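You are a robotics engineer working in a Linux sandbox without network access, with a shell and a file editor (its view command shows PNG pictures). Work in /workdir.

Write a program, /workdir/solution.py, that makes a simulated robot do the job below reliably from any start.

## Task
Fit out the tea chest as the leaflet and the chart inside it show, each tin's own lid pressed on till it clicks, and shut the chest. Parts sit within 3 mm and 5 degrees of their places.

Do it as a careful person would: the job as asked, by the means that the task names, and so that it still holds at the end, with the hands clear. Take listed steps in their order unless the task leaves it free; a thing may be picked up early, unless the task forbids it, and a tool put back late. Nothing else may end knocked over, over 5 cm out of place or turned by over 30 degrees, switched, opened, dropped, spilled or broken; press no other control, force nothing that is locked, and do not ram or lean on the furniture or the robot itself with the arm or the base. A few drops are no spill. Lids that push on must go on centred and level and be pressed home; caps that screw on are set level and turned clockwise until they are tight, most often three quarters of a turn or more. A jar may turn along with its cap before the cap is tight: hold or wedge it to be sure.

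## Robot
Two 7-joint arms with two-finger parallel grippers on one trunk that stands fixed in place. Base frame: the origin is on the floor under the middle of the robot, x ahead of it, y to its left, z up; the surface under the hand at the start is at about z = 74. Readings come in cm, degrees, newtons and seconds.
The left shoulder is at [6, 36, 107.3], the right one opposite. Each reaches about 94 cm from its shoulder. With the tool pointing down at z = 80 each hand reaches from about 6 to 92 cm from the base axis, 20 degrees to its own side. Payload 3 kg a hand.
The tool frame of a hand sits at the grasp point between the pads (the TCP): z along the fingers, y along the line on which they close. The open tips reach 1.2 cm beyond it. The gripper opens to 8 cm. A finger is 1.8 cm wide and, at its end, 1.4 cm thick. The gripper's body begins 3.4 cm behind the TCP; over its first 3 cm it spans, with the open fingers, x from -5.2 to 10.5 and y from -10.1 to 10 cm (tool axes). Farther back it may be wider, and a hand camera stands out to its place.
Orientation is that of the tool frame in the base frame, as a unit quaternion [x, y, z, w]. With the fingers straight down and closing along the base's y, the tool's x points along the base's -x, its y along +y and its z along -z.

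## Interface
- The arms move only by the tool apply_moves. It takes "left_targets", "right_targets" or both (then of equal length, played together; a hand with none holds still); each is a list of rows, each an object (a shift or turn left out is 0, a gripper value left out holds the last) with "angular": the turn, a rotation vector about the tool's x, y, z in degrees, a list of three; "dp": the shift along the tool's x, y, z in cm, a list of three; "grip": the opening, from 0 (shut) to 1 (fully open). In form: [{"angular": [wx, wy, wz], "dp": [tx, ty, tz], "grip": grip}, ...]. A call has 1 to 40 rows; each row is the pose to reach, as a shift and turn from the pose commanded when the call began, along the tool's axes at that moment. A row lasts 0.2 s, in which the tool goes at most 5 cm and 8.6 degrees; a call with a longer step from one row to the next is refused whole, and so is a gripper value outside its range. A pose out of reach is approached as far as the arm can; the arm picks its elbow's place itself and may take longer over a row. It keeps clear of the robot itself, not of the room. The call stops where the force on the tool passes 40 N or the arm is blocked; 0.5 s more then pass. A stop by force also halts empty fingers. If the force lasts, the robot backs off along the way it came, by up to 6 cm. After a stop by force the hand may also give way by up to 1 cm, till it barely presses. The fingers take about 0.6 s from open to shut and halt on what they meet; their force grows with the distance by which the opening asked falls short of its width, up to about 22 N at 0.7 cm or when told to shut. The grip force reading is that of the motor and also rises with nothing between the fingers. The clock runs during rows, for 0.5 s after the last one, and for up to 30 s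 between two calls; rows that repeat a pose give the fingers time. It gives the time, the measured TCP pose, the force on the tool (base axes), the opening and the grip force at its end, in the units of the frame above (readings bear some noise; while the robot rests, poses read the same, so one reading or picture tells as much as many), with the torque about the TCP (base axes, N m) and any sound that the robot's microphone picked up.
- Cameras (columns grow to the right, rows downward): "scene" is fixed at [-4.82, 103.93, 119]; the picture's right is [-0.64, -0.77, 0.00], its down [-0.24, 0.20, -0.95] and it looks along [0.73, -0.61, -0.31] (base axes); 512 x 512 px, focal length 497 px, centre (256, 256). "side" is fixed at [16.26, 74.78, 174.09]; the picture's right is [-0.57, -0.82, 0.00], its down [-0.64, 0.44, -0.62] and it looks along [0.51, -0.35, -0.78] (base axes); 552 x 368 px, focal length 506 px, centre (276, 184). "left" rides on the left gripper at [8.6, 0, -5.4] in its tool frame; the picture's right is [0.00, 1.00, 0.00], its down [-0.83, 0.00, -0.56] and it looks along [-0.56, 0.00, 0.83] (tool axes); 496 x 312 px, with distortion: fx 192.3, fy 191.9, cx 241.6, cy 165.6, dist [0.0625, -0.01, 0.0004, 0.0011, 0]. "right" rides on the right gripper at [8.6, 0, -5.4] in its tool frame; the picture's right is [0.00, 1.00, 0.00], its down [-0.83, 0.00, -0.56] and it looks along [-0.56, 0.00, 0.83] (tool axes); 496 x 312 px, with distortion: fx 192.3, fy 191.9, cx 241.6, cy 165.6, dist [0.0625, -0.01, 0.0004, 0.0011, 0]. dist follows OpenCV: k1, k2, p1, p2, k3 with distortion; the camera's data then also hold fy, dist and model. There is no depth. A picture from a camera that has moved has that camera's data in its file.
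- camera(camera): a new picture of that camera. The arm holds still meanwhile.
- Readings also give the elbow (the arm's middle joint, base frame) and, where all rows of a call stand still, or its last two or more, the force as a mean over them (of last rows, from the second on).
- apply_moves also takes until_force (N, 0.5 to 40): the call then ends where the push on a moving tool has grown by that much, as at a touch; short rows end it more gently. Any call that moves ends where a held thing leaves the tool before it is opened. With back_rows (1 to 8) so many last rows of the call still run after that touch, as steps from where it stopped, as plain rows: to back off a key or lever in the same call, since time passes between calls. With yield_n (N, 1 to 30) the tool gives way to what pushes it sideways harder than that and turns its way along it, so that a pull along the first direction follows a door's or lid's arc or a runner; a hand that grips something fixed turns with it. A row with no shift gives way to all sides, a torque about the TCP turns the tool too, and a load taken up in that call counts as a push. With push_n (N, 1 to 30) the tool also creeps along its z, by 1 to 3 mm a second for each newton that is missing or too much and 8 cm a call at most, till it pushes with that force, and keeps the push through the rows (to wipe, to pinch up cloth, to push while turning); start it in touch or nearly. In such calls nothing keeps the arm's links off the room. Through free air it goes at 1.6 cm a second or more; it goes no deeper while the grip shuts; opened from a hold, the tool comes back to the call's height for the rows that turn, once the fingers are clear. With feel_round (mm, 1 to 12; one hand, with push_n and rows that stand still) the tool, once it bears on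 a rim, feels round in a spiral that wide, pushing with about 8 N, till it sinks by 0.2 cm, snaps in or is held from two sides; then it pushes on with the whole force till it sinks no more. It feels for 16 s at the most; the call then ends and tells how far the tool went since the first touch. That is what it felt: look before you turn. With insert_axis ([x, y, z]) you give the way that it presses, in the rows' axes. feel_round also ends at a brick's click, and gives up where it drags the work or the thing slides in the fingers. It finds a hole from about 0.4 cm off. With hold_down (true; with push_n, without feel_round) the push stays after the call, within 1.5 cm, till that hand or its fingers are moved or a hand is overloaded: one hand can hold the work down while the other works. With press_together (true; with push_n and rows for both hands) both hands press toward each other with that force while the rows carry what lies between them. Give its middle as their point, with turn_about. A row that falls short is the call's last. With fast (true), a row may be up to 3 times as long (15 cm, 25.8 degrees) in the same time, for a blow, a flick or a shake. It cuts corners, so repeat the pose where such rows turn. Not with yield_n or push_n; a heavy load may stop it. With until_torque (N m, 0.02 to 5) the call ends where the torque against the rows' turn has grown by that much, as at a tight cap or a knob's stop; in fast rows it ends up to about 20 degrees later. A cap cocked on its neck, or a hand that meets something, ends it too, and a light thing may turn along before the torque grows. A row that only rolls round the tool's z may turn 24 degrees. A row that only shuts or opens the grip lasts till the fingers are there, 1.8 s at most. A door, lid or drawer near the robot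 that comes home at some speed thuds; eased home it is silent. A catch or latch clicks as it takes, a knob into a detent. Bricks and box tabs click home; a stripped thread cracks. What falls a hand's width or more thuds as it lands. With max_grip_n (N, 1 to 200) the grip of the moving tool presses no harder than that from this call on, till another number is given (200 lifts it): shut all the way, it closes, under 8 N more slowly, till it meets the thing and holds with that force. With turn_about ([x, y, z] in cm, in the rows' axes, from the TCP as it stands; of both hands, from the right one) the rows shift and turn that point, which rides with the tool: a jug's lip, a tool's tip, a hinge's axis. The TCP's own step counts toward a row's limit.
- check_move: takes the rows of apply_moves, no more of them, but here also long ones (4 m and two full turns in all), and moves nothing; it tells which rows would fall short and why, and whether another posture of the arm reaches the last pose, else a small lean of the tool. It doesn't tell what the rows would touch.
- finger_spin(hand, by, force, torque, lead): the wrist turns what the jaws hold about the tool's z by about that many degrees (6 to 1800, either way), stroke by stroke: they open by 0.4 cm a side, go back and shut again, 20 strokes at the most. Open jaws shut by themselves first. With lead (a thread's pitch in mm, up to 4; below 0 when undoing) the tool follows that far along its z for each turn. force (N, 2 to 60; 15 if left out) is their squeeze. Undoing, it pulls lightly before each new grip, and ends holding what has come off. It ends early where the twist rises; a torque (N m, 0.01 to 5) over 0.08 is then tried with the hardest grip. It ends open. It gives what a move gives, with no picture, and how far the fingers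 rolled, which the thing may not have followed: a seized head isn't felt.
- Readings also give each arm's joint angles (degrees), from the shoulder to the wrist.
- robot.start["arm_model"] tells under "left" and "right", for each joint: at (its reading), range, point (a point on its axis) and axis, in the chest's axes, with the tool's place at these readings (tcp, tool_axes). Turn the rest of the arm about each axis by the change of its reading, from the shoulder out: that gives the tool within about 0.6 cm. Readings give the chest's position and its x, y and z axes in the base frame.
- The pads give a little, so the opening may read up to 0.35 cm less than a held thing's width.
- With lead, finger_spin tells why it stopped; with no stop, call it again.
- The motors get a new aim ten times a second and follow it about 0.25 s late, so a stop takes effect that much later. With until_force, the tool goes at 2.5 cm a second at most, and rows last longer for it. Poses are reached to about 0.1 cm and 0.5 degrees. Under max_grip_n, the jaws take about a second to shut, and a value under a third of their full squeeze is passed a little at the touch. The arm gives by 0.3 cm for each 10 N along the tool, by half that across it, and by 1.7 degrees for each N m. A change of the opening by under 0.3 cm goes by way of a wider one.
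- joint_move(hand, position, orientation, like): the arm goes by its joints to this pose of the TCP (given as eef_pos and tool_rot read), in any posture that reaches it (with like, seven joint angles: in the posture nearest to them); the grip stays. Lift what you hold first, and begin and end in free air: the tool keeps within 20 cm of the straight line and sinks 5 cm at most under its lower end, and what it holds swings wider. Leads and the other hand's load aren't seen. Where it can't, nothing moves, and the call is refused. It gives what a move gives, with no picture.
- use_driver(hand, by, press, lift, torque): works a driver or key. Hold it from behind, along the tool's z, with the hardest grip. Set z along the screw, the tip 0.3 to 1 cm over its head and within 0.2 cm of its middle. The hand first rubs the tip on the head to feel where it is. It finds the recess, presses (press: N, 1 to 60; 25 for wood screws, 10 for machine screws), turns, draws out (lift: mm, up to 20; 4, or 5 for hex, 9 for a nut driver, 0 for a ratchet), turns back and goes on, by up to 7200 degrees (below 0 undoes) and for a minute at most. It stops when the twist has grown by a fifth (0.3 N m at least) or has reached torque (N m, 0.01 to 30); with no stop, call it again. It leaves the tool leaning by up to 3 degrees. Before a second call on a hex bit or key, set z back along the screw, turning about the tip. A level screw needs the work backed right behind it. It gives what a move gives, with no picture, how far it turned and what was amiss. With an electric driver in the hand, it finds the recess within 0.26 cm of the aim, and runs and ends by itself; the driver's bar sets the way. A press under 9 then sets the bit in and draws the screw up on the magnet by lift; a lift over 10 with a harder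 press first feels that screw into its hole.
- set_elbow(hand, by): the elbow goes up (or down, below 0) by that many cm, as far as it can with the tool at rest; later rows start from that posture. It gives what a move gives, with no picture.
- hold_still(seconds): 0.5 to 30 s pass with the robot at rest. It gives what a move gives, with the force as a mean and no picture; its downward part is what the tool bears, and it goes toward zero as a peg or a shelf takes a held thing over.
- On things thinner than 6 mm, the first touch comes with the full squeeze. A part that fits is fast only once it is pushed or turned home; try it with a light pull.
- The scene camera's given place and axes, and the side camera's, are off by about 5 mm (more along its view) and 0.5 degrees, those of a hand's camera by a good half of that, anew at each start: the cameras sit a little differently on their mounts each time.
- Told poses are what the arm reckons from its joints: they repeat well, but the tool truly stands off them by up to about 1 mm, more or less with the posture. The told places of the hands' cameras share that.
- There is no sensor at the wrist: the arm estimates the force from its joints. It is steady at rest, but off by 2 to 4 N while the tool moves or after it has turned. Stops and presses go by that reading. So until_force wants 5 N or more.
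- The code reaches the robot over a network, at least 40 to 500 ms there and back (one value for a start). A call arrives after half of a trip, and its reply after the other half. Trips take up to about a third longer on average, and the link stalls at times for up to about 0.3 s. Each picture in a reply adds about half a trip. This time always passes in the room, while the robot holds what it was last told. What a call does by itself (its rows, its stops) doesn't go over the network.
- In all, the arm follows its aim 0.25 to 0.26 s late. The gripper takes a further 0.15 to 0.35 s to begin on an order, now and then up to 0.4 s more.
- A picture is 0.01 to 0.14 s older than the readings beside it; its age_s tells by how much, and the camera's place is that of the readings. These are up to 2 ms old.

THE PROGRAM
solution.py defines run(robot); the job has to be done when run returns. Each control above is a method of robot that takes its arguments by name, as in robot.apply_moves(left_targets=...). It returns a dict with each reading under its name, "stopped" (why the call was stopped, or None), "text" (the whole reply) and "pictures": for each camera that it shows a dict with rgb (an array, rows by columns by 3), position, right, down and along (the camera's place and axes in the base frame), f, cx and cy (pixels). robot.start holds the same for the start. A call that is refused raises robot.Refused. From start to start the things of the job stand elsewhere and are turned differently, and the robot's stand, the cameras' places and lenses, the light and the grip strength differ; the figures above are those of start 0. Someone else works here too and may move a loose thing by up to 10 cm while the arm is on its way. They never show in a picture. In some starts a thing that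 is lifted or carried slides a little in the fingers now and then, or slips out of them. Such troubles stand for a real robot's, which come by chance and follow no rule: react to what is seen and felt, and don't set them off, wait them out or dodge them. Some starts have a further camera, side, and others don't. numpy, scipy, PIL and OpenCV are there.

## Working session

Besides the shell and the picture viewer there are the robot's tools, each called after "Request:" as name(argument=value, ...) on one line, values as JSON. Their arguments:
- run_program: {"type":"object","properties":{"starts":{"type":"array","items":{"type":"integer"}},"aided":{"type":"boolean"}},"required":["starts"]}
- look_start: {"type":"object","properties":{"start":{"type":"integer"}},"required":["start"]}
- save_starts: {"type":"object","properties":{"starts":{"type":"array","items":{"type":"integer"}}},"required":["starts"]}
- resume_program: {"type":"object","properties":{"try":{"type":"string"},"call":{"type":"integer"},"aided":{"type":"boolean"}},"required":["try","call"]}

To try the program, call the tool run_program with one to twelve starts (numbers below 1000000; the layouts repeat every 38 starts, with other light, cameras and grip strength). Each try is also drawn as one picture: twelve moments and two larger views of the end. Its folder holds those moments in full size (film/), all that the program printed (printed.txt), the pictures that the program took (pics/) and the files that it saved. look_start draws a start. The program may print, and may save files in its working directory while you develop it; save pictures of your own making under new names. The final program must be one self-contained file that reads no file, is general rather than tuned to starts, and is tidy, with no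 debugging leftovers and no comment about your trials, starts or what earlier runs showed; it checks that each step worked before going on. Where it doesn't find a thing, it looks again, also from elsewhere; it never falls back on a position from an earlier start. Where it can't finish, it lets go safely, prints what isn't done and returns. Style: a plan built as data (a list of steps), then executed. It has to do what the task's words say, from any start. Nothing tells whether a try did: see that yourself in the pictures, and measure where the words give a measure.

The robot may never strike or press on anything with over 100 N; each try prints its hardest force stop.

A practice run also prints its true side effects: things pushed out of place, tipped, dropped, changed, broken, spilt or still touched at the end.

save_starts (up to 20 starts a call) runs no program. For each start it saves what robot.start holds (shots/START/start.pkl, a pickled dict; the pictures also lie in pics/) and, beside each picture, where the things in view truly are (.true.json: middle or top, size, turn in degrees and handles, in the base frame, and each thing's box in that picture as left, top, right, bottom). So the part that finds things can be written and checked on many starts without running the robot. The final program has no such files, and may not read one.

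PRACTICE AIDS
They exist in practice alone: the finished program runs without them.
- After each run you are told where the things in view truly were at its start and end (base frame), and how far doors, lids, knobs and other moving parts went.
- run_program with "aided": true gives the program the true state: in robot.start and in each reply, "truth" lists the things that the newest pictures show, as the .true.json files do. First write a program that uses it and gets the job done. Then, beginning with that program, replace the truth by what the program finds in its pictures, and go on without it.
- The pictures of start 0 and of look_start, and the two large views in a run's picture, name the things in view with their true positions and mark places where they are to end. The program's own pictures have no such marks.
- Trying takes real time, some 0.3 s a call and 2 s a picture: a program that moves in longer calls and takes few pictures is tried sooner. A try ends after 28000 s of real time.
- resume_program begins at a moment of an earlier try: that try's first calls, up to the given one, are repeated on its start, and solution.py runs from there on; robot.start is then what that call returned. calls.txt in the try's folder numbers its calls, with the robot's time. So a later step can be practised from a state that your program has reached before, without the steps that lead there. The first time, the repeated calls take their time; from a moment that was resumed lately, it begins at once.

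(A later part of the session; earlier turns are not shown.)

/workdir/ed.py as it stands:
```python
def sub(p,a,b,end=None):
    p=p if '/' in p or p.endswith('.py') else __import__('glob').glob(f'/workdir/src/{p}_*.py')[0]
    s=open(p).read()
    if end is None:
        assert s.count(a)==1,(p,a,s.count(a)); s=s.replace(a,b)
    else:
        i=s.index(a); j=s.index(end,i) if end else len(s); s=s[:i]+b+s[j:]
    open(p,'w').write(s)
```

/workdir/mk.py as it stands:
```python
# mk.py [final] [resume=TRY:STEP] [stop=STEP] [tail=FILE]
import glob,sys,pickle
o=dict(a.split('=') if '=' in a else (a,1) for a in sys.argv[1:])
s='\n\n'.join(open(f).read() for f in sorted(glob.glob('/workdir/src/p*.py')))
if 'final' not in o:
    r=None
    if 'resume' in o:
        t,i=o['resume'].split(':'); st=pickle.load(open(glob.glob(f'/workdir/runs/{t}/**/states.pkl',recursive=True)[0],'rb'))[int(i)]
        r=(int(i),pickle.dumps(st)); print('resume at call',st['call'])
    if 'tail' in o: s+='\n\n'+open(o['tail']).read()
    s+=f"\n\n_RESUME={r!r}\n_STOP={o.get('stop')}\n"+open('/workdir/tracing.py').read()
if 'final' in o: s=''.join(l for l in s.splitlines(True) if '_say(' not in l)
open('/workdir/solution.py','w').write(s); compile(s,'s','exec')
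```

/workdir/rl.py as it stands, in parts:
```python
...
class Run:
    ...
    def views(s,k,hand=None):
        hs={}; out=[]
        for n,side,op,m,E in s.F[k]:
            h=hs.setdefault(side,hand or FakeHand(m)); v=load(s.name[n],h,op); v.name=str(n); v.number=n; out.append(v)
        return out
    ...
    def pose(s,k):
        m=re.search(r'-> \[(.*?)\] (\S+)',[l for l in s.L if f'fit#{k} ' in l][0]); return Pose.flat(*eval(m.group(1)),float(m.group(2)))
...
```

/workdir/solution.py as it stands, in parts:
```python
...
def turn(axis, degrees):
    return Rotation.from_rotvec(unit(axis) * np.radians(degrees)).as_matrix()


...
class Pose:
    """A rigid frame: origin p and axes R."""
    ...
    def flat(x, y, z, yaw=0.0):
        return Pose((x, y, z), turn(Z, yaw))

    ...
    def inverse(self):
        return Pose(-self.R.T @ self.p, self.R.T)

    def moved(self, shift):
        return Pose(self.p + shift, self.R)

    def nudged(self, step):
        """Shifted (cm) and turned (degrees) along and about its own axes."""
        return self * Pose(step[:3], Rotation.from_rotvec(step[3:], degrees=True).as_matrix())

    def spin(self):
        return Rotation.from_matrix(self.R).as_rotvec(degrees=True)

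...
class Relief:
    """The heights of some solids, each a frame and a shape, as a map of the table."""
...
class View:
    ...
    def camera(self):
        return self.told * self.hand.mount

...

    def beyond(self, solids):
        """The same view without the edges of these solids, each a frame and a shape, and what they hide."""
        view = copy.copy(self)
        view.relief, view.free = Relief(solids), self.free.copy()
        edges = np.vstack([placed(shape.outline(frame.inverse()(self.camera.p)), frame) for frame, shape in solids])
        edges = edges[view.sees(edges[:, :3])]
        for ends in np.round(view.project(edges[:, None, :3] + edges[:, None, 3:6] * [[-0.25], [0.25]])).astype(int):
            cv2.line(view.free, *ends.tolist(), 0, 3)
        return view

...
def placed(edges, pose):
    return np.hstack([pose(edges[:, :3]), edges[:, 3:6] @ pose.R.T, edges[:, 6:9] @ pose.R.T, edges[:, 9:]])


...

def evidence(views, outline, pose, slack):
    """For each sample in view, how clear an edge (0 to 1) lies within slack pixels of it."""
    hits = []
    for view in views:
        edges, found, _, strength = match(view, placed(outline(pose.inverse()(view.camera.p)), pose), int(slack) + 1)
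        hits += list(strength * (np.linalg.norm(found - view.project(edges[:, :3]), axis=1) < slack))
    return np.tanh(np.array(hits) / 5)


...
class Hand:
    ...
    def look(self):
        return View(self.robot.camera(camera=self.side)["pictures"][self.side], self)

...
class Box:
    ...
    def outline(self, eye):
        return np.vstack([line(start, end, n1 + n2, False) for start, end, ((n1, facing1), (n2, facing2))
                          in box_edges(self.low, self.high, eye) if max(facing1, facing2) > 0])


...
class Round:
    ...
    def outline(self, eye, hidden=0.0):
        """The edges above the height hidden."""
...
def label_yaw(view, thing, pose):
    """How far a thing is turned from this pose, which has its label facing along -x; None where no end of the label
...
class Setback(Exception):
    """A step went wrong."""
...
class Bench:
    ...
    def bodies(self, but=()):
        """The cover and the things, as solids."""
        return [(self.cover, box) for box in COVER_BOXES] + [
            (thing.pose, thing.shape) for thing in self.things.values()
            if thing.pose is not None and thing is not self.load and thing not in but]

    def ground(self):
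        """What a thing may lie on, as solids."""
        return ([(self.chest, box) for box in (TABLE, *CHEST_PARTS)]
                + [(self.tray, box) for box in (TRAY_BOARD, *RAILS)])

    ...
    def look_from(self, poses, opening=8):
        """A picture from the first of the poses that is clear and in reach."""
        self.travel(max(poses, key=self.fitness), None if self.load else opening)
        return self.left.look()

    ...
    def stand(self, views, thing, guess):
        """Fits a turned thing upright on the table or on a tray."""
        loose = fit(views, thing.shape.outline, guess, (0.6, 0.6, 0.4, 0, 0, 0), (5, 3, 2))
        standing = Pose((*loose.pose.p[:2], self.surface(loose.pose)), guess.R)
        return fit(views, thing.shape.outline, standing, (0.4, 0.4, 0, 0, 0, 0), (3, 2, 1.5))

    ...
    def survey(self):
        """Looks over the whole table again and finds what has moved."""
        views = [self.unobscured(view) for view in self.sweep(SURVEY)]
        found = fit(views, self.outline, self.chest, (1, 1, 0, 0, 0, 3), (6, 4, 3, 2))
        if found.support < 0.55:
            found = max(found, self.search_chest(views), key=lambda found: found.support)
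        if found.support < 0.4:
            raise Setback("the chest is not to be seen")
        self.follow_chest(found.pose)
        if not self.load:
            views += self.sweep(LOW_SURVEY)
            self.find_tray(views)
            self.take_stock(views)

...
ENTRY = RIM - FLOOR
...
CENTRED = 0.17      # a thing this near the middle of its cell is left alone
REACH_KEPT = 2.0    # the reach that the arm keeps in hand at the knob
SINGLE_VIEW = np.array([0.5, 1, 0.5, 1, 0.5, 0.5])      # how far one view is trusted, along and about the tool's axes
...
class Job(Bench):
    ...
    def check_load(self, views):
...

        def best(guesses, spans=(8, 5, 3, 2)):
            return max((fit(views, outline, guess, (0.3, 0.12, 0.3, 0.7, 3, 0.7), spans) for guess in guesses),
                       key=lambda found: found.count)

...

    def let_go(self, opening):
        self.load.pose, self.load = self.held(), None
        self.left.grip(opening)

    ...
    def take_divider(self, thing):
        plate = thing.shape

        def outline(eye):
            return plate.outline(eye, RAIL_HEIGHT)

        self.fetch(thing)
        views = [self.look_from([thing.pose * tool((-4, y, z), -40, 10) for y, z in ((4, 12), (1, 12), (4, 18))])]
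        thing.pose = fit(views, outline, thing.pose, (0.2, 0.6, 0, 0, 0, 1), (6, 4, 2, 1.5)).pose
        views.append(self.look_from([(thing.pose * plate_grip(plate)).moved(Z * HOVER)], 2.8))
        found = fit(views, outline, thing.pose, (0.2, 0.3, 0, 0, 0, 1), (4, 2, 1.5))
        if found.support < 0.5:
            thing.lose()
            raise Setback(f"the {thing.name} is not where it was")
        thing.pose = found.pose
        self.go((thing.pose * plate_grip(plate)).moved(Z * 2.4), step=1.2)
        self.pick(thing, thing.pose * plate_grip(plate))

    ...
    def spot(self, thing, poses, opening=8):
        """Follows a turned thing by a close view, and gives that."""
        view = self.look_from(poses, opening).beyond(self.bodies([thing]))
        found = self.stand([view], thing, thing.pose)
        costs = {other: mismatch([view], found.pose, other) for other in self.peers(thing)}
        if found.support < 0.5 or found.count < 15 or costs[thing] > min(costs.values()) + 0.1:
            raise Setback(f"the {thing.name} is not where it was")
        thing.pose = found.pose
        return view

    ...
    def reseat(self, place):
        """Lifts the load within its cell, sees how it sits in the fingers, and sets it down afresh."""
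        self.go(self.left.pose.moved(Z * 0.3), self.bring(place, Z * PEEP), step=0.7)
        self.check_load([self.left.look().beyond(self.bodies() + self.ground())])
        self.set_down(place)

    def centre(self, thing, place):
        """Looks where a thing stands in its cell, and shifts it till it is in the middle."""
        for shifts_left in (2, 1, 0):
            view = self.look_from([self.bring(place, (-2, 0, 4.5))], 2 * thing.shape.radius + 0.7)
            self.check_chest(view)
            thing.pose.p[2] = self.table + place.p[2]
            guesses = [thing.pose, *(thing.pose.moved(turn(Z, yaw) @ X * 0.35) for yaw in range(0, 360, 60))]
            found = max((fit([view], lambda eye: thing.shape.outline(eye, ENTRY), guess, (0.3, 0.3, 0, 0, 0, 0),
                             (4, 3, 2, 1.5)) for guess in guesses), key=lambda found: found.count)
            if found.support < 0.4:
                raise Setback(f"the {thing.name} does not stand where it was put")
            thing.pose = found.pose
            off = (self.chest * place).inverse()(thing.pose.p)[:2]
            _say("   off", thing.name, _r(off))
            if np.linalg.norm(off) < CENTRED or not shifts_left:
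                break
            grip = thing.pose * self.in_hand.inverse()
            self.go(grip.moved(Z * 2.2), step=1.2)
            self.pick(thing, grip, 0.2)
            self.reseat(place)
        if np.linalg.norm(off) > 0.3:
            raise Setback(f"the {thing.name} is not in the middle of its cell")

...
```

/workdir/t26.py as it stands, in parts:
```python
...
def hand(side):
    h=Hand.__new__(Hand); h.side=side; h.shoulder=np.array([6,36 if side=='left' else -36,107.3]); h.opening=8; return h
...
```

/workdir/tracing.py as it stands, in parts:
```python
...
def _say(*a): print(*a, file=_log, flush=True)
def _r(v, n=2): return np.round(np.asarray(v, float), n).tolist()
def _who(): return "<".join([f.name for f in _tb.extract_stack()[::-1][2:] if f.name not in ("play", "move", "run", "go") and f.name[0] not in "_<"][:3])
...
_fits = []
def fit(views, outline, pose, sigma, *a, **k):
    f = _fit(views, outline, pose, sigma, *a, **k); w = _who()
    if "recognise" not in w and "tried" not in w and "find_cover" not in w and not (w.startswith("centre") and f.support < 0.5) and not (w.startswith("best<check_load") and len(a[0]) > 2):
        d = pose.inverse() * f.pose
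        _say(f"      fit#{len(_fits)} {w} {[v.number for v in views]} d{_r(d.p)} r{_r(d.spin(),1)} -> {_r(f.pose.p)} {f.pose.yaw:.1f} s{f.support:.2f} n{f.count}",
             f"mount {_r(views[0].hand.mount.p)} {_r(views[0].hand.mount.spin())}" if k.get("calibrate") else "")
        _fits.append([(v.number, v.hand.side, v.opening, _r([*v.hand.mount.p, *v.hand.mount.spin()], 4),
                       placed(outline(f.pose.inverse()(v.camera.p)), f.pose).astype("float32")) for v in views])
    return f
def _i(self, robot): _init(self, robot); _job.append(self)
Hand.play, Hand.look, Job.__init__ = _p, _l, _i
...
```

```bash
cd /workdir; cp -r src tmp/src_v10; python - <<'EOF'
from ed import sub
sub('p1','''    def beyond(self, solids):
        """The same view without the edges of these solids, each a frame and a shape, and what they hide."""
        view = copy.copy(self)
        view.relief, view.free = Relief(solids), self.free.copy()
''','''    def behind(self, solids):
        """The same view without what is hidden by these solids, each a frame and a shape."""
        view = copy.copy(self)
        view.relief, view.free = Relief(solids), self.free.copy()
        return view

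    def beyond(self, solids):
        """The same view without the edges of these solids and what they hide."""
        view = self.behind(solids)
''')
sub('p1','''def evidence(views''','''def best_fit(views, outline, guesses, sigma, spans):
    return max((fit(views, outline, guess, sigma, spans) for guess in guesses), key=lambda found: found.count)


def around(pose, distance):
    """The pose, and six more that lie so far from it on the level."""
    return [pose, *(pose.moved(turn(Z, yaw) @ X * distance) for yaw in range(0, 360, 60))]


def evidence(views''')
sub('p6','''        def best(guesses, spans=(8, 5, 3, 2)):''','''        sigma, spans = (0.3, 0.12, 0.3, 0.7, 3, 0.7), (8, 5, 3, 2)
        found = best_fit(views, outline, [hand.pose.nudged((0, 0, slid, 0, swung, 0)) for swung in (0, -5, 5, -12, 12)
                                          for slid in (0, -0.25, 0.25, -0.5, 0.5)], sigma, spans)
        found = best_fit(views, outline, [found.pose * Pose(0.12 * way) for way in (0 * X, X, -X, Y, -Y, Z, -Z)],
                         sigma, spans)
        found = fit(views, outline, found.pose, sigma, (2, 1.5))
        change = hand.pose.inverse() * found.pose
        _say("   in hand", _r(change.p), _r(change.spin(), 1), round(found.support, 2), found.count)
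        shifted = np.linalg.norm(change.p) > 0.4 or np.linalg.norm(change.spin()) > 2.5
        if found.support < (0.62 if shifted and len(views) == 1 else 0.4):
            raise Setback(f"the {thing.name} is not to be made out in the fingers")
        trust = 1 if shifted or len(views) > 1 else SINGLE_VIEW
        self.in_hand = Pose().nudged(trust * np.r_[change.p, change.spin()]) * held
        turned = label_yaw(views[0], thing, found.pose * held) if thing.label else None
        if thing.label: _say("   held label", turned, 1)
        if turned is not None and abs(turned) < 15:
            self.in_hand = self.in_hand * Pose.flat(0, 0, 0, turned - np.clip(turned, -LABEL_NOISE, LABEL_NOISE))
        elif turned is not None and not thing.fitted:
            raise Setback(f"the {thing.name} has turned in the fingers")
        return change.spin()[1]

''','    def let_go')
sub('p6','''REACH_KEPT =''','''LABEL_NOISE = 1.0   # how far a reading of a label's turn may be off
REACH_KEPT =''')
sub('p6','''        thing.pose = fit(views, outline, thing.pose, (0.2, 0.6, 0, 0, 0, 1), (6, 4, 2, 1.5)).pose
''','''        thing.pose = best_fit(views, outline, around(thing.pose, 0.5), (0.2, 0.6, 0, 0, 0, 1), (6, 4, 2, 1.5)).pose
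''')
sub('p6','''        view = self.look_from(poses, opening).beyond(self.bodies([thing]))
        found = self.stand([view], thing, thing.pose)
''','''        view = self.look_from(poses, opening).behind(self.bodies([thing]))
        found = max((self.stand([view], thing, guess) for guess in around(thing.pose, 0.35)),
                    key=lambda found: found.count)
''')
sub('p6','self.left.look().beyond(self.bodies() + self.ground())','self.left.look().behind(self.bodies() + self.ground())')
sub('p6','''            guesses = [thing.pose, *(thing.pose.moved(turn''','''            found = best_fit([view], lambda eye: thing.shape.outline(eye, ENTRY), around(thing.pose, 0.35),
                             (0.3, 0.3, 0, 0, 0, 0), (4, 3, 2, 1.5))
''','            if found.support < 0.4:\n                raise Setback(f"the {thing.name} does not stand')
sub('tracing.py','''not (w.startswith("centre") and f.support < 0.5) and not (w.startswith("best<check_load") and len(a[0]) > 2)''','''not w.startswith("best_fit") and not (w.startswith("stand<spot") and f.support < 0.75)''')
sub('tracing.py','''def _i(self, robot)''','''_best_fit = best_fit
def best_fit(views, outline, guesses, sigma, spans):
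    f = _best_fit(views, outline, guesses, sigma, spans); w = _who(); d = guesses[0].inverse() * f.pose
    if "check_load" not in w:
        _say(f"      fit#{len(_fits)} {w} {[v.number for v in views]} d{_r(d.p)} r{_r(d.spin(),1)} -> {_r(f.pose.p)} {f.pose.yaw:.1f} s{f.support:.2f} n{f.count}")
        _fits.append([(v.number, v.hand.side, v.opening, _r([*v.hand.mount.p, *v.hand.mount.spin()], 4),
                       placed(outline(f.pose.inverse()(v.camera.p)), f.pose).astype("float32")) for v in views])
    return f
def _i(self, robot)''')
sub('p6','''        if found.support < 0.5 or found.count < 15''','''        _say("   spot", thing.name, _r(found.pose.p - thing.pose.p), round(found.support, 2), found.count, _r(costs[thing]))
        if found.support < 0.5 or found.count < 15''')
EOF
sed -i 's/ and not (w.startswith("stand<spot") and f.support < 0.75)/ and not w.startswith("stand<spot")/' tracing.py
python mk.py final; awk 'length>120' solution.py; python -m pyflakes solution.py; wc -l solution.py; grep -n "def check_load" -A32 solution.py; python mk.py
```

```text
1922 solution.py
1384:    def check_load(self, views):
1385-        """Finds how the load sits in the fingers. Gives the angle by which it has swung between them."""
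1386-        held, thing, hand = self.in_hand, self.load, self.left
1387-
1388-        def outline(eye):
1389-            return placed(thing.shape.outline(held.inverse()(eye)), held)
1390-
1391-        sigma, spans = (0.3, 0.12, 0.3, 0.7, 3, 0.7), (8, 5, 3, 2)
1392-        found = best_fit(views, outline, [hand.pose.nudged((0, 0, slid, 0, swung, 0)) for swung in (0, -5, 5, -12, 12)
1393-                                          for slid in (0, -0.25, 0.25, -0.5, 0.5)], sigma, spans)
1394-        found = best_fit(views, outline, [found.pose * Pose(0.12 * way) for way in (0 * X, X, -X, Y, -Y, Z, -Z)],
1395-                         sigma, spans)
1396-        found = fit(views, outline, found.pose, sigma, (2, 1.5))
1397-        change = hand.pose.inverse() * found.pose
1398-        shifted = np.linalg.norm(change.p) > 0.4 or np.linalg.norm(change.spin()) > 2.5
1399-        if found.support < (0.62 if shifted and len(views) == 1 else 0.4):
1400-            raise Setback(f"the {thing.name} is not to be made out in the fingers")
1401-        trust = 1 if shifted or len(views) > 1 else SINGLE_VIEW
1402-        self.in_hand = Pose().nudged(trust * np.r_[change.p, change.spin()]) * held
1403-        turned = label_yaw(views[0], thing, found.pose * held) if thing.label else None
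1404-        if turned is not None and abs(turned) < 15:
1405-            self.in_hand = self.in_hand * Pose.flat(0, 0, 0, turned - np.clip(turned, -LABEL_NOISE, LABEL_NOISE))
1406-        elif turned is not None and not thing.fitted:
1407-            raise Setback(f"the {thing.name} has turned in the fingers")
1408-        return change.spin()[1]
1409-
1410-    def let_go(self, opening):
1411-        self.load.pose, self.load = self.held(), None
1412-        self.left.grip(opening)
1413-
1414-    # ---- things that have fallen or strayed
1415-
1416-    def look_over(self, spot):
python3.13: No module named pyflakes
```

Request:
run_program(starts=[22,24,26,27,29,31])

```text
start 22: the program ran to its end; ended at 1241 s after 325 calls; force stops 1, the hardest at 43 N; side effects: none; picture: runs/036_start22/film.png
truly, at the start (base frame, cm): tea chest middle [69.4, 26.8, 76.7], turned -95.0 degrees; long divider middle [87.5, -3.6, 76.9], turned -89.0 degrees; short divider middle [82.4, 3.8, 76.9], turned -89.0 degrees; short divider middle [82.6, -11.2, 76.9], turned -89.0 degrees; short divider middle [77.5, -3.8, 76.9], turned -89.0 degrees; green tea tin middle [72.9, 50.1, 78.0], turned -105.0 degrees; red tea tin middle [64.2, 67.4, 78.0], turned -91.0 degrees; yellow tea tin middle [82.1, 58.5, 78.0], turned -77.0 degrees; blue tea tin middle [63.9, 50.2, 78.0], turned -105.0 degrees; white tea tin middle [73.2, 67.3, 78.0], turned -91.0 degrees; purple tea tin middle [64.1, 58.8, 78.0], turned -77.0 degrees; tea infuser middle [82.2, 67.1, 78.2], turned 179.0 degrees; small honey jar middle [73.1, 58.7, 78.1], turned -91.0 degrees; green tin lid middle [70.8, -3.8, 75.6], turned -179.0 degrees; red tin lid middle [62.3, -13.1, 75.6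], turned -179.0 degrees; yellow tin lid middle [62.1, 5.3, 75.6], turned -179.0 degrees
truly, at the end (base frame, cm): tea chest middle [54.2, -7.4, 77.7], turned -81.0 degrees; long divider middle [57.0, -6.8, 80.0], turned -94.0 degrees; short divider middle [64.6, -23.0, 76.9], turned -85.0 degrees; short divider middle [65.6, -35.5, 76.9], turned -85.0 degrees; short divider middle [59.9, -27.2, 76.9], turned -85.0 degrees; green tea tin middle [72.9, 50.1, 78.0], turned -105.0 degrees; red tea tin middle [64.2, 67.4, 78.0], turned -91.0 degrees; yellow tea tin middle [82.1, 58.5, 78.0], turned -77.0 degrees; blue tea tin middle [63.9, 50.2, 78.0], turned -105.0 degrees; white tea tin middle [73.2, 67.3, 78.0], turned -91.0 degrees; purple tea tin middle [64.1, 58.8, 78.0], turned -77.0 degrees; tea infuser middle [82.2, 67.1, 78.2], turned 179.0 degrees; small honey jar middle [73.1, 58.7, 78.1], turned -91.0 degrees; green tin lid middle [53.6, -28.5, 75.6], turned -173.0 degrees; red tin lid middle [45.3, -34.8, 75.6], turned -174.0 degrees; yellow tin lid middle [43.6, -16.1, 75.6], turned -175.0 degrees
Trying to fit the long divider: the long divider has left the hand.
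Trying to fit the long divider: the long divider is not to be seen.
Trying to fit the long divider: the long divider was not stood up.
Trying to fit the long divider: the tray of the dividers is not to be seen.
Trying to fit the long divider: the tray of the dividers is not to be seen.
Trying to fit the long divider: the tray of the dividers is not to be seen.
Not done: fit the long divider; fit the second short divider; fit the third short divider; fit the first short divider; push the tray back; fill cell 1 of the back row; fill cell 2 of the back row; fill cell 3 of the back row; fill cell 4 of the back row; fill cell 1 of the front row; fill cell 2 of the front row; fill cell 3 of the front row; fill cell 4 of the front row; press the green lid on; press the red lid on; press the yellow lid on; press the blue lid on; press the white lid on; press the purple lid on; shut the chest
Trying to wind up: the tray is not where it should be.

start 24: the program ran to its end; ended at 879 s after 468 calls; force stops 0; side effects: none; picture: runs/036_start24/film.png
truly, at the start (base frame, cm): tea chest middle [69.6, 28.2, 76.7], turned -87.0 degrees; long divider middle [87.8, -6.4, 76.9], turned -91.0 degrees; short divider middle [82.9, 1.2, 76.9], turned -91.0 degrees; short divider middle [82.6, -13.8, 76.9], turned -91.0 degrees; short divider middle [77.8, -6.2, 76.9], turned -91.0 degrees; green tea tin middle [73.0, 49.4, 78.0], turned -104.0 degrees; red tea tin middle [64.0, 66.6, 78.0], turned -90.0 degrees; yellow tea tin middle [82.0, 58.0, 78.0], turned -76.0 degrees; blue tea tin middle [64.0, 49.4, 78.0], turned -104.0 degrees; white tea tin middle [73.0, 66.6, 78.0], turned -90.0 degrees; purple tea tin middle [64.0, 58.0, 78.0], turned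 -76.0 degrees; tea infuser middle [82.0, 66.6, 78.2], turned 180.0 degrees; small honey jar middle [73.0, 58.0, 78.1], turned -90.0 degrees; green tin lid middle [71.1, -6.0, 75.6], turned 179.0 degrees; red tin lid middle [62.3, -15.1, 75.6], turned 179.0 degrees; yellow tin lid middle [62.7, 3.3, 75.6], turned 179.0 degrees
truly, at the end (base frame, cm): tea chest middle [69.6, 28.2, 76.7], turned -87.0 degrees; long divider middle [69.7, 28.2, 77.0], turned -87.0 degrees; short divider middle [69.3, 34.4, 77.0], turned 3.0 degrees; short divider middle [69.6, 28.2, 77.0], turned 3.0 degrees; short divider middle [70.0, 22.0, 77.0], turned 4.0 degrees; green tea tin middle [72.2, 37.7, 78.1], turned -87.0 degrees; red tea tin middle [72.6, 31.5, 78.1], turned -87.0 degrees; yellow tea tin middle [72.9, 25.3, 78.1], turned -87.0 degrees; blue tea tin middle [66.0, 37.3, 78.1], turned -86.0 degrees; white tea tin middle [66.4, 31.1, 78.1], turned -86.0 degrees; purple tea tin middle [66.7, 25.0, 78.1], turned -87.0 degrees; tea infuser middle [73.3, 19.2, 78.3], turned 153.0 degrees; small honey jar middle [67.1, 18.8, 78.2], turned -87.0 degrees; green tin lid middle [72.2, 37.7, 80.9], turned -127.0 degrees; red tin lid middle [72.6, 31.5, 80.9], turned 152.0 degrees; yellow tin lid middle [72.9, 25.3, 80.9], turned 153.0 degrees
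The tea chest is fitted out and shut.

start 26: the program ran to its end; ended at 1502 s after 661 calls; force stops 0; side effects: none; picture: runs/036_start26/film.png
truly, at the start (base frame, cm): tea chest middle [75.2, 28.1, 76.7], turned -88.0 degrees; long divider middle [87.3, -4.1, 76.9], turned -90.0 degrees; short divider middle [82.3, 3.4, 76.9], turned -90.0 degrees; short divider middle [82.3, -11.6, 76.9], turned -90.0 degrees; short divider middle [77.3, -4.1, 76.9], turned -90.0 degrees; green tea tin middle [73.3, 49.1, 78.0], turned -104.0 degrees; red tea tin middle [64.5, 66.3, 78.0], turned -90.0 degrees; yellow tea tin middle [82.4, 57.6, 78.0], turned -76.0 degrees; blue tea tin middle [64.3, 49.1, 78.0], turned -104.0 degrees; white tea tin middle [73.5, 66.3, 78.0], turned -90.0 degrees; purple tea tin middle [64.4, 57.7, 78.0], turned -76.0 degrees; tea infuser middle [82.5, 66.2, 78.2], turned 180.0 degrees; small honey jar middle [73.4, 57.7, 78.1], turned -90.0 degrees; green tin lid middle [70.6, -4.1, 75.6], turned 180.0 degrees; red tin lid middle [62.0, -13.3, 75.6], turned 180.0 degrees; yellow tin lid middle [62.0, 5.1, 75.6], turned 180.0 degrees
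truly, at the end (base frame, cm): tea chest middle [75.2, 28.2, 76.7], turned -88.0 degrees; long divider middle [75.2, 28.2, 77.0], turned -88.0 degrees; short divider middle [75.0, 34.4, 77.0], turned 2.0 degrees; short divider middle [75.3, 28.3, 77.0], turned 2.0 degrees; short divider middle [75.5, 22.1, 77.0], turned 3.0 degrees; green tea tin middle [78.1, 37.7, 78.1], turned -87.0 degrees; red tea tin middle [78.2, 31.4, 78.1], turned -89.0 degrees; yellow tea tin middle [78.5, 25.2, 78.1], turned -87.0 degrees; blue tea tin middle [71.8, 37.3, 78.1], turned -87.0 degrees; white tea tin middle [72.0, 31.1, 78.1], turned -88.0 degrees; purple tea tin middle [72.4, 25.0, 78.1], turned -87.0 degrees; tea infuser middle [78.7, 19.1, 78.3], turned 142.0 degrees; small honey jar middle [72.6, 18.9, 78.2], turned -89.0 degrees; green tin lid middle [78.1, 37.7, 80.9], turned -131.0 degrees; red tin lid middle [78.2, 31.4, 80.9], turned 154.0 degrees; yellow tin lid middle [78.5, 25.2, 80.9], turned 153.0 degrees
Trying to fit the first short divider: the first short divider has left the hand.
Trying to fit the first short divider: the first short divider has left the hand.
Trying to fill cell 3 of the back row: the yellow tin is not where it was.
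The tea chest is fitted out and shut.

start 27: the program ran to its end; ended at 899 s after 488 calls; force stops 0; side effects: none; picture: runs/036_start27/film.png
truly, at the start (base frame, cm): tea chest middle [72.3, 27.7, 76.7], turned -90.0 degrees; long divider middle [87.2, -2.7, 76.9], turned -89.0 degrees; short divider middle [82.0, 4.7, 76.9], turned -89.0 degrees; short divider middle [82.3, -10.3, 76.9], turned -89.0 degrees; short divider middle [77.2, -2.9, 76.9], turned -89.0 degrees; green tea tin middle [72.7, 49.9, 78.0], turned -106.0 degrees; red tea tin middle [64.3, 67.4, 78.0], turned -92.0 degrees; yellow tea tin middle [82.0, 58.2, 78.0], turned -78.0 degrees; blue tea tin middle [63.7, 50.2, 78.0], turned -106.0 degrees; white tea tin middle [73.3, 67.1, 78.0], turned -92.0 degrees; purple tea tin middle [64.0, 58.8, 78.0], turned -78.0 degrees; tea infuser middle [82.3, 66.8, 78.2], turned 178.0 degrees; small honey jar middle [73.0, 58.5, 78.1], turned -92.0 degrees; green tin lid middle [70.5, -3.1, 75.6], turned -179.0 degrees; red tin lid middle [62.1, -12.4, 75.6], turned -179.0 degrees; yellow tin lid middle [61.7, 6.0, 75.6], turned -179.0 degrees
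truly, at the end (base frame, cm): tea chest middle [72.4, 27.8, 76.7], turned -90.0 degrees; long divider middle [72.4, 27.9, 77.0], turned -90.0 degrees; short divider middle [72.4, 34.0, 77.0], turned 0.0 degrees; short divider middle [72.4, 27.9, 77.0], turned 0.0 degrees; short divider middle [72.4, 21.6, 77.0], turned 0.0 degrees; green tea tin middle [75.5, 37.1, 78.1], turned -88.0 degrees; red tea tin middle [75.6, 31.0, 78.1], turned -90.0 degrees; yellow tea tin middle [75.6, 24.8, 78.1], turned -91.0 degrees; blue tea tin middle [69.3, 37.2, 78.1], turned -90.0 degrees; white tea tin middle [69.3, 30.9, 78.1], turned -90.0 degrees; purple tea tin middle [69.3, 24.8, 78.1], turned -91.0 degrees; tea infuser middle [75.5, 18.6, 78.3], turned 135.0 degrees; small honey jar middle [69.2, 18.5, 78.2], turned -91.0 degrees; green tin lid middle [75.5, 37.1, 80.9], turned -128.0 degrees; red tin lid middle [75.6, 31.0, 80.9], turned 151.0 degrees; yellow tin lid middle [75.6, 24.8, 80.9], turned 151.0 degrees
Trying to fill cell 4 of the back row: the infuser is not to be made out in the fingers.
Trying to fill cell 4 of the back row: the infuser is not to be made out in the fingers.
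The tea chest is fitted out and shut.

start 29: the program ran to its end; ended at 1144 s after 602 calls; force stops 0; side effects: none; picture: runs/036_start29/film.png
truly, at the start (base frame, cm): tea chest middle [73.9, 28.0, 76.7], turned -78.0 degrees; long divider middle [87.4, -4.2, 76.9], turned -93.0 degrees; short divider middle [82.7, 3.5, 76.9], turned -93.0 degrees; short divider middle [82.1, -11.4, 76.9], turned -93.0 degrees; short divider middle [77.4, -3.7, 76.9], turned -93.0 degrees; green tea tin middle [73.6, 50.6, 78.0], turned -101.0 degrees; red tea tin middle [63.7, 67.3, 78.0], turned -87.0 degrees; yellow tea tin middle [82.2, 59.7, 78.0], turned -73.0 degrees; blue tea tin middle [64.6, 50.1, 78.0], turned -101.0 degrees; white tea tin middle [72.7, 67.8, 78.0], turned -87.0 degrees; purple tea tin middle [64.2, 58.7, 78.0], turned -73.0 degrees; tea infuser middle [81.7, 68.3, 78.2], turned -177.0 degrees; small honey jar middle [73.2, 59.2, 78.1], turned -87.0 degrees; green tin lid middle [70.7, -3.4, 75.6], turned 177.0 degrees; red tin lid middle [61.7, -12.2, 75.6], turned 177.0 degrees; yellow tin lid middle [62.5, 6.1, 75.6], turned 177.0 degrees
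truly, at the end (base frame, cm): tea chest middle [74.2, 28.2, 76.7], turned -80.0 degrees; long divider middle [74.2, 28.2, 77.0], turned -79.0 degrees; short divider middle [73.1, 34.3, 77.0], turned 11.0 degrees; short divider middle [74.2, 28.2, 77.0], turned 10.0 degrees; short divider middle [75.3, 22.1, 77.0], turned 11.0 degrees; green tea tin middle [75.6, 37.8, 78.1], turned -78.0 degrees; red tea tin middle [76.8, 31.8, 78.1], turned -79.0 degrees; yellow tea tin middle [77.9, 25.7, 78.1], turned -79.0 degrees; blue tea tin middle [69.4, 36.8, 78.1], turned -79.0 degrees; white tea tin middle [70.6, 30.7, 78.1], turned -80.0 degrees; purple tea tin middle [71.7, 24.5, 78.1], turned -80.0 degrees; tea infuser middle [78.9, 19.6, 78.3], turned 114.0 degrees; small honey jar middle [72.9, 18.4, 78.2], turned -81.0 degrees; green tin lid middle [75.6, 37.8, 80.9], turned -115.0 degrees; red tin lid middle [76.8, 31.8, 80.9], turned 163.0 degrees; yellow tin lid middle [77.9, 25.7, 80.9], turned 159.0 degrees
Trying to fit the second short divider: the second short divider stuck in its grooves.
Trying to fill cell 4 of the back row: the infuser missed its cell.
Trying to fill cell 4 of the back row: the infuser is not where it was.
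Trying to press the green lid on: something is in the left hand's way.
The tea chest is fitted out and shut.

start 31: the program ran to its end; ended at 879 s after 527 calls; force stops 0; side effects: none; picture: runs/036_start31/film.png
truly, at the start (base frame, cm): tea chest middle [70.3, 26.4, 76.7], turned -95.0 degrees; long divider middle [87.4, -6.4, 76.9], turned -93.0 degrees; short divider middle [82.9, 1.4, 76.9], turned -93.0 degrees; short divider middle [82.0, -13.6, 76.9], turned -93.0 degrees; short divider middle [77.5, -5.8, 76.9], turned -93.0 degrees; green tea tin middle [73.4, 49.3, 78.0], turned -104.0 degrees; red tea tin middle [64.3, 66.4, 78.0], turned -90.0 degrees; yellow tea tin middle [82.4, 57.9, 78.0], turned -76.0 degrees; blue tea tin middle [64.4, 49.2, 78.0], turned -104.0 degrees; white tea tin middle [73.3, 66.5, 78.0], turned -90.0 degrees; purple tea tin middle [64.4, 57.8, 78.0], turned -76.0 degrees; tea infuser middle [82.3, 66.5, 78.2], turned -180.0 degrees; small honey jar middle [73.4, 57.9, 78.1], turned -90.0 degrees; green tin lid middle [70.8, -5.4, 75.6], turned 177.0 degrees; red tin lid middle [61.6, -14.0, 75.6], turned 177.0 degrees; yellow tin lid middle [62.7, 4.3, 75.6], turned 177.0 degrees
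truly, at the end (base frame, cm): tea chest middle [70.4, 26.3, 76.7], turned -95.0 degrees; long divider middle [70.4, 26.3, 77.0], turned -95.0 degrees; short divider middle [71.0, 32.5, 77.0], turned -5.0 degrees; short divider middle [70.4, 26.3, 77.0], turned -5.0 degrees; short divider middle [69.9, 20.1, 77.0], turned -5.0 degrees; green tea tin middle [74.3, 35.3, 78.1], turned -95.0 degrees; red tea tin middle [73.9, 29.1, 78.1], turned -95.0 degrees; yellow tea tin middle [73.3, 22.9, 78.1], turned -95.0 degrees; blue tea tin middle [68.1, 35.9, 78.1], turned -95.0 degrees; white tea tin middle [67.7, 29.6, 78.1], turned -95.0 degrees; purple tea tin middle [67.1, 23.5, 78.1], turned -95.0 degrees; tea infuser middle [72.7, 16.8, 78.3], turned 146.0 degrees; small honey jar middle [66.6, 17.3, 78.2], turned -96.0 degrees; green tin lid middle [74.3, 35.3, 80.9], turned -137.0 degrees; red tin lid middle [73.9, 29.1, 80.9], turned 147.0 degrees; blue tin lid middle [68.1, 35.9, 80.9], turned 142.0 degrees
Trying to fit the second short divider: the second short divider stuck in its grooves.
Trying to fit the first short divider: the first short divider has left the hand.
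The tea chest is fitted out and shut.
```

```bash
cd /workdir; sed -n '/=== step 3/,$p' runs/036_start22/log.txt | grep -v "fit#" | cut -c1-230 | head -150
```

```text
=== step 3 after call 41: fit the long divider
 42 l travel<look_from<take_divider n5  p[69.8, -5.6, 86.9] c[3.27, -32.33, 12.84] h-39 F[-0.5, -0.2, -1.6] w7.98   
 43 l look look_from<take_divider<fit_divider
 44 l travel<look_from<take_divider n8  p[73.6, -7.9, 82.0] c[7.35, -34.25, 7.95] h-90 F[-0.2, 0.5, 0.6] w2.81   
 45 l look look_from<take_divider<fit_divider
 46 l take_divider<fit_divider<carry_out n1  p[73.7, -7.9, 80.9] c[7.36, -34.24, 6.84] h-90 F[-2.0, -0.9, 1.9] w2.81   
 47 l pick<take_divider<fit_divider n5 {'until_force': 7} p[73.6, -7.9, 78.4] c[7.28, -34.26, 4.35] h-90 F[1.6, 2.2, -2.6] w2.81   
 48 l grip<seize<pick n1  p[73.6, -7.9, 78.4] c[7.3, -34.23, 4.36] h-90 F[2.7, 2.2, -2.4] w0.57   
 49 l pick<take_divider<fit_divider n3  p[73.6, -7.8, 80.4] c[7.28, -34.19, 6.38] h-89 F[1.1, 0.9, -2.8] w0.57   
 50 l travel<fit_divider<carry_out n23  p[68.7, 28.6, 83.8] c[-0.89, 1.63, 9.78] h-95 F[0.0, 1.6, -2.2] w0.57   
 51 r fit_divider<carry_out n13  p[53.8, 22.2, 85.0] c[-15.15, -6.06, 10.88] h10 F[-0.5, -0.6, -0.1] w0.0 : [27.9, -17.4, 122.8]  
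 52 l look watch_divider<start_divider<fit_divider
 53 r look watch_divider<start_divider<fit_divider
   in hand [0.05, -0.1, -0.04] [-0.4, 0.1, 0.3] 0.87 122
 54 l start_divider<fit_divider<carry_out n2  p[69.5, 28.5, 83.6] c[0.05, 1.68, 9.55] h-95 F[0.0, 1.0, -2.5] w0.57   
 55 l settle<start_divider<fit_divider n1  p[69.6, 28.4, 83.7] c[0.11, 1.57, 9.64] h-95 F[-0.3, 1.3, -1.9] w0.57   
 56 l start_divider<fit_divider<carry_out n25 {'until_force': 14} p[69.6, 28.9, 82.8] c[0.12, 2.03, 8.75] h-95 F[0.8, -0.8, -1.1] w0.0  stopped in row 11 (left hand): the held thing left the tool; the commanded pose is now the mea
 57 l look watch_divider<start_divider<fit_divider
 58 r look watch_divider<start_divider<fit_divider
   in hand [0.28, -0.03, 0.91] [0.0, -7.0, 0.6] 0.44 56
   note missed
 59 l fit_divider<carry_out n3  p[69.6, 28.8, 84.8] c[0.09, 1.97, 10.73] h-95 F[0.7, -1.7, -0.5] w0.0   
!!! setback the long divider has left the hand
    cpu 2.1
 60 l get_clear<stand_back<recover n4  p[69.6, 28.8, 88.8] c[0.03, 1.94, 14.75] h-95 F[-0.5, 0.8, -1.9] w0.0   
 61 l get_clear<stand_back<recover n2  p[67.6, 28.8, 88.8] c[-1.95, 1.8, 14.68] h-95 F[1.6, 0.2, -0.2] w0.0   
 62 r park_right<stand_back<recover n14  p[35.0, -19.1, 104.8] c[-30.17, -48.88, 30.72] h0 F[1.3, -0.4, 0.2] w0.0 : [-7.21, -38.79, 137.11]  
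 63 l travel<look_from<sweep n13  p[62.0, 57.9, 103.0] c[-10.09, 30.28, 28.98] h0 F[0.8, -1.2, -1.9] w7.98   
 64 l look look_from<sweep<survey
 65 l travel<look_from<sweep n5  p[61.9, 40.1, 103.0] c[-8.59, 12.53, 28.92] h0 F[0.7, -1.2, -2.4] w7.98   
 66 l look look_from<sweep<survey
 67 l travel<look_from<sweep n5  p[62.0, 22.0, 103.0] c[-6.95, -5.53, 28.89] h-0 F[1.8, 0.1, -2.0] w7.98   
 68 l look look_from<sweep<survey
 69 l travel<look_from<sweep n5  p[62.0, 4.0, 103.1] c[-5.32, -23.49, 29.02] h-0 F[1.0, -1.3, -1.4] w7.98   
 70 l look look_from<sweep<survey
 71 l travel<look_from<sweep n4  p[56.1, -1.9, 94.0] c[-10.7, -29.9, 19.94] h0 F[1.5, -1.5, -4.8] w7.98   
 72 l look look_from<sweep<survey
 73 l travel<look_from<sweep n7  p[56.0, 25.9, 94.0] c[-13.28, -2.22, 19.94] h-0 F[2.2, -0.3, -1.5] w7.98   
 74 l look look_from<sweep<survey
 75 l travel<look_from<sweep n7  p[55.8, 50.0, 94.1] c[-15.59, 21.85, 20.0] h0 F[2.4, -0.9, -1.1] w7.98   
 76 l look look_from<sweep<survey
 77 l travel<look_from<sweep n4  p[56.0, 64.0, 94.0] c[-16.69, 35.72, 19.9] h0 F[2.2, -3.0, -3.3] w7.98   
 78 l look look_from<sweep<survey
=== step 3 after call 78: fit the long divider
 79 l travel<look_from<look_over n10  p[69.3, 27.0, 93.8] c[-0.08, 0.07, 19.75] h-65 F[-0.1, 0.9, -1.3] w7.98   
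 80 l look look_from<look_over<hunt
 81 l travel<look_from<look_over n9  p[69.4, 27.0, 94.2] c[-0.06, 0.13, 20.14] h0 F[1.0, -2.5, -1.7] w7.98   
 82 l look look_from<look_over<hunt
 83 l travel<look_from<look_over n9  p[69.3, 27.0, 94.0] c[-0.12, 0.15, 19.93] h65 F[2.5, -1.3, -3.3] w7.98   
 84 l look look_from<look_over<hunt
 85 l travel<look_from<look_over n11  p[61.8, 29.7, 88.1] c[-7.88, 2.13, 14.06] h-20 F[2.3, -1.0, 0.1] w7.98   
 86 l look look_from<look_over<hunt
   hunt long divider [69.0, 27.0, 74.0] [68.4, 21.4, 83.9] 162 176 0.4
 87 l travel<look_from<look_over n7  p[64.0, 14.1, 94.0] c[-4.28, -13.26, 19.97] h-65 F[1.7, -0.7, -0.1] w7.98   
 88 l look look_from<look_over<hunt
 89 l travel<look_from<look_over n9  p[64.0, 13.9, 94.1] c[-4.22, -13.4, 20.01] h0 F[1.5, -2.4, -1.5] w7.98   
 90 l look look_from<look_over<hunt
 91 l travel<look_from<look_over n9  p[64.0, 14.1, 94.0] c[-4.22, -13.23, 19.98] h65 F[2.3, -2.1, -2.9] w7.98   
 92 l look look_from<look_over<hunt
 93 l travel<look_from<look_over n11  p[56.5, 16.6, 88.1] c[-11.96, -11.37, 13.99] h-20 F[3.2, -0.4, -0.9] w7.98   
 94 l look look_from<look_over<hunt
   hunt long divider [64.0, 14.0, 74.0] [69.4, 26.8, 79.6] 4 175 0.69
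 95 l travel<look_from<look_over n7  p[69.4, 27.0, 94.1] c[-0.04, 0.13, 20.03] h-65 F[0.6, -0.1, -2.0] w7.98   
 96 l look look_from<look_over<hunt
 97 l travel<look_from<look_over n9  p[69.4, 26.7, 94.1] c[0.02, -0.17, 20.02] h0 F[1.2, -2.0, -1.6] w7.98   
 98 l look look_from<look_over<hunt
 99 l travel<look_from<look_over n9  p[69.4, 26.9, 94.0] c[0.02, -0.03, 19.95] h65 F[3.0, -1.2, -2.5] w7.98   
100 l look look_from<look_over<hunt
101 l travel<look_from<look_over n11  p[61.8, 29.5, 88.1] c[-7.76, 1.96, 14.07] h-20 F[1.9, -1.4, -1.5] w7.98   
102 l look look_from<look_over<hunt
   hunt long divider [69.0, 27.0, 74.0] [69.4, 27.2, 81.9] 164 176 0.37
103 l travel<look_from<look_over n7  p[64.1, 38.0, 94.0] c[-6.32, 10.6, 19.93] h-65 F[0.7, -2.6, 0.2] w7.98   
104 l look look_from<look_over<hunt
105 l travel<look_from<look_over n9  p[64.0, 38.0, 94.1] c[-6.4, 10.62, 20.01] h1 F[2.5, -3.1, -2.1] w7.98   
106 l look look_from<look_over<hunt
107 l travel<look_from<look_over n9  p[64.0, 38.0, 94.1] c[-6.38, 10.53, 20.03] h65 F[3.7, -0.9, -2.3] w7.98   
108 l look look_from<look_over<hunt
109 l travel<look_from<look_over n11  p[56.5, 40.7, 88.0] c[-14.12, 12.61, 13.95] h-20 F[2.2, -1.7, -1.9] w7.98   
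110 l look look_from<look_over<hunt
   hunt long divider [64.0, 38.0, 74.0] [69.4, 27.0, 79.6] 4 -5 0.74
111 l travel<look_from<look_over n7  p[69.5, 27.1, 94.1] c[0.09, 0.2, 20.03] h-65 F[0.5, -2.7, -1.6] w7.98   
112 l look look_from<look_over<hunt
113 l travel<look_from<look_over n9  p[69.5, 26.9, 94.1] c[0.05, 0.06, 20.0] h0 F[2.6, -3.1, -2.2] w7.98   
114 l look look_from<look_over<hunt
115 l travel<look_from<look_over n9  p[69.4, 27.1, 94.1] c[-0.06, 0.17, 20.01] h65 F[3.2, -1.9, -2.0] w7.98   
116 l look look_from<look_over<hunt
117 l travel<look_from<look_over n11  p[62.0, 29.8, 88.0] c[-7.67, 2.18, 13.94] h-20 F[3.1, -1.9, -0.6] w7.98   
118 l look look_from<look_over<hunt
   hunt long divider [69.0, 27.0, 74.0] [68.7, 27.3, 82.5] 167 176 0.41
119 l travel<look_from<look_over n11  p[66.0, -9.9, 94.2] c[-0.09, -36.97, 20.11] h-65 F[0.0, 0.0, 0.2] w7.98   
120 l look look_from<look_over<hunt
121 l travel<look_from<look_over n9  p[66.0, -10.0, 94.1] c[-0.03, -37.08, 20.0] h0 F[0.8, -2.4, -2.4] w7.98   
122 l look look_from<look_over<hunt
123 l travel<look_from<look_over n9  p[66.0, -10.0, 94.0] c[-0.06, -37.05, 19.95] h65 F[2.3, -2.4, -3.4] w7.98   
124 l look look_from<look_over<hunt
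125 l travel<look_from<look_over n11  p[58.5, -7.2, 88.0] c[-7.81, -34.97, 13.97] h-20 F[1.8, -0.7, -1.3] w7.98   
126 l look look_from<look_over<hunt
   hunt long divider [66.0, -10.0, 74.0] [76.1, -22.6, 77.1] 28 176 0.29
127 l travel<look_from<look_over n18  p[68.0, 62.0, 94.3] c[-4.57, 34.89, 20.26] h-65 F[1.3, -1.3, 0.0] w7.98   
128 l look look_from<look_over<hunt
129 l travel<look_from<look_over n9  p[68.0, 61.9, 94.0] c[-4.52, 34.74, 19.89] h0 F[2.6, -2.3, -2.0] w7.98   
130 l look look_from<look_over<hunt
131 l travel<look_from<look_over n9  p[67.9, 62.0, 94.1] c[-4.64, 34.89, 20.05] h65 F[2.8, -2.4, -2.4] w7.98   
132 l look look_from<look_over<hunt
133 l travel<look_from<look_over n11  p[60.5, 64.8, 88.0] c[-12.27, 36.99, 13.98] h-20 F[2.2, -0.5, -1.1] w7.98   
134 l look look_from<look_over<hunt
   hunt long divider [68.0, 62.0, 74.0] [69.1, 30.7, 83.3] 161 177 0.52
135 l travel<look_from<look_over n9  p[69.1, 30.8, 94.2] c[-0.61, 3.89, 20.12] h-65 F[0.1, -0.4, -1.6] w7.98   
136 l look look_from<look_over<hunt
137 l travel<look_from<look_over n9  p[69.1, 30.6, 94.0] c[-0.64, 3.65, 19.92] h0 F[1.3, -2.2, -0.6] w7.98   
138 l look look_from<look_over<hunt
139 l travel<look_from<look_over n9  p[69.1, 30.6, 94.1] c[-0.67, 3.71, 20.04] h65 F[3.4, -1.9, -1.0] w7.98   
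140 l look look_from<look_over<hunt
141 l travel<look_from<look_over n11  p[61.7, 33.5, 88.1] c[-8.29, 5.86, 14.04] h-20 F[3.1, -0.7, -2.5] w7.98   
142 l look look_from<look_over<hunt
   hunt long divider [69.0, 31.0, 74.0] [70.3, 44.6, 75.8] 30 89 0.38
143 l travel<look_from<look_over n6  p[70.6, 13.8, 94.1] c[2.41, -12.89, 20.04] h-65 F[1.8, -0.9, -0.2] w7.98   
144 l look look_from<look_over<hunt
145 l travel<look_from<look_over n9  p[76.3, 12.0, 94.1] c[8.2, -14.2, 20.03] h0 F[2.8, -1.1, -1.2] w7.98   
146 l look look_from<look_over<hunt
147 l travel<look_from<look_over n9  p[79.2, 11.0, 94.0] c[11.18, -14.96, 19.97] h65 F[1.4, -3.6, -4.3] w7.98   
148 l look look_from<look_over<hunt
149 l travel<look_from<look_over n17  p[71.6, 13.7, 88.1] c[3.42, -12.91, 13.99] h-21 F[0.3, -1.3, 1.1] w7.98   
150 l look look_from<look_over<hunt
   hunt long divider [82.0, 10.0, 74.0] [69.5, 27.6, 79.4] 176 -5 0.51
151 l travel<look_from<look_over n7  p[69.4, 27.7, 94.0] c[-0.08, 0.81, 19.95] h-65 F[1.2, -2.1, 0.1] w7.98   
152 l look look_from<look_over<hunt
153 l travel<look_from<look_over n9  p[69.4, 27.5, 94.1] c[-0.04, 0.65, 20.01] h0 F[1.0, -2.6, -2.7] w7.98   
154 l look look_from<look_over<hunt
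155 l travel<look_from<look_over n9  p[69.5, 27.7, 94.1] c[0.05, 0.81, 20.04] h65 F[3.0, -2.3, -2.6] w7.98   
156 l look look_from<look_over<hunt
157 l travel<look_from<look_over n11  p[62.0, 30.3, 88.0] c[-7.73, 2.77, 13.95] h-20 F[1.0, -0.2, -1.1] w7.98   
158 l look look_from<look_over<hunt
   hunt long divider [69.0, 28.0, 74.0] [68.6, 27.3, 82.5] 167 176 0.42
159 l travel<look_from<look_over n7  p[84.0, 44.0, 94.0] c[12.97, 18.37, 19.95] h-65 F[-0.7, -2.3, -1.0] w7.98   
160 l look look_from<look_over<hunt
161 l travel<look_from<look_over n17  p[78.1, 43.4, 94.1] c[7.17, 17.2, 20.01] h0 F[1.8, -2.4, -3.2] w7.98   
162 l look look_from<look_over<hunt
163 l travel<look_from<look_over n16  p[81.0, 43.8, 94.1] c[10.0, 17.84, 20.03] h65 F[2.7, -3.3, -2.7] w7.98   
164 l look look_from<look_over<hunt
165 l travel<look_from<look_over n18  p[76.5, 46.7, 88.0] c[5.28, 20.35, 13.89] h-20 F[0.8, -1.2, -1.9] w7.98   
166 l look look_from<look_over<hunt
   hunt long divider [84.0, 44.0, 74.0] [98.2, 57.0, 76.1] 139 -2 0.53
!!! setback the long divider is not to be seen
    cpu 470.5
167 l get_clear<stand_back<recover n5  p[76.5, 46.6, 92.0] c[5.27, 20.31, 17.93] h-20 F[1.0, -1.1, -1.8] w7.98   
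168 l travel<look_from<sweep n6  p[62.1, 58.0, 103.0] c[-10.08, 30.36, 28.97] h-0 F[1.7, -2.1, -3.2] w7.98   
169 l look look_from<sweep<survey
170 l travel<look_from<sweep n5  p[62.0, 40.1, 103.0] c[-8.52, 12.46, 28.88] h0 F[2.7, -1.9, -2.3] w7.98   
171 l look look_from<sweep<survey
```

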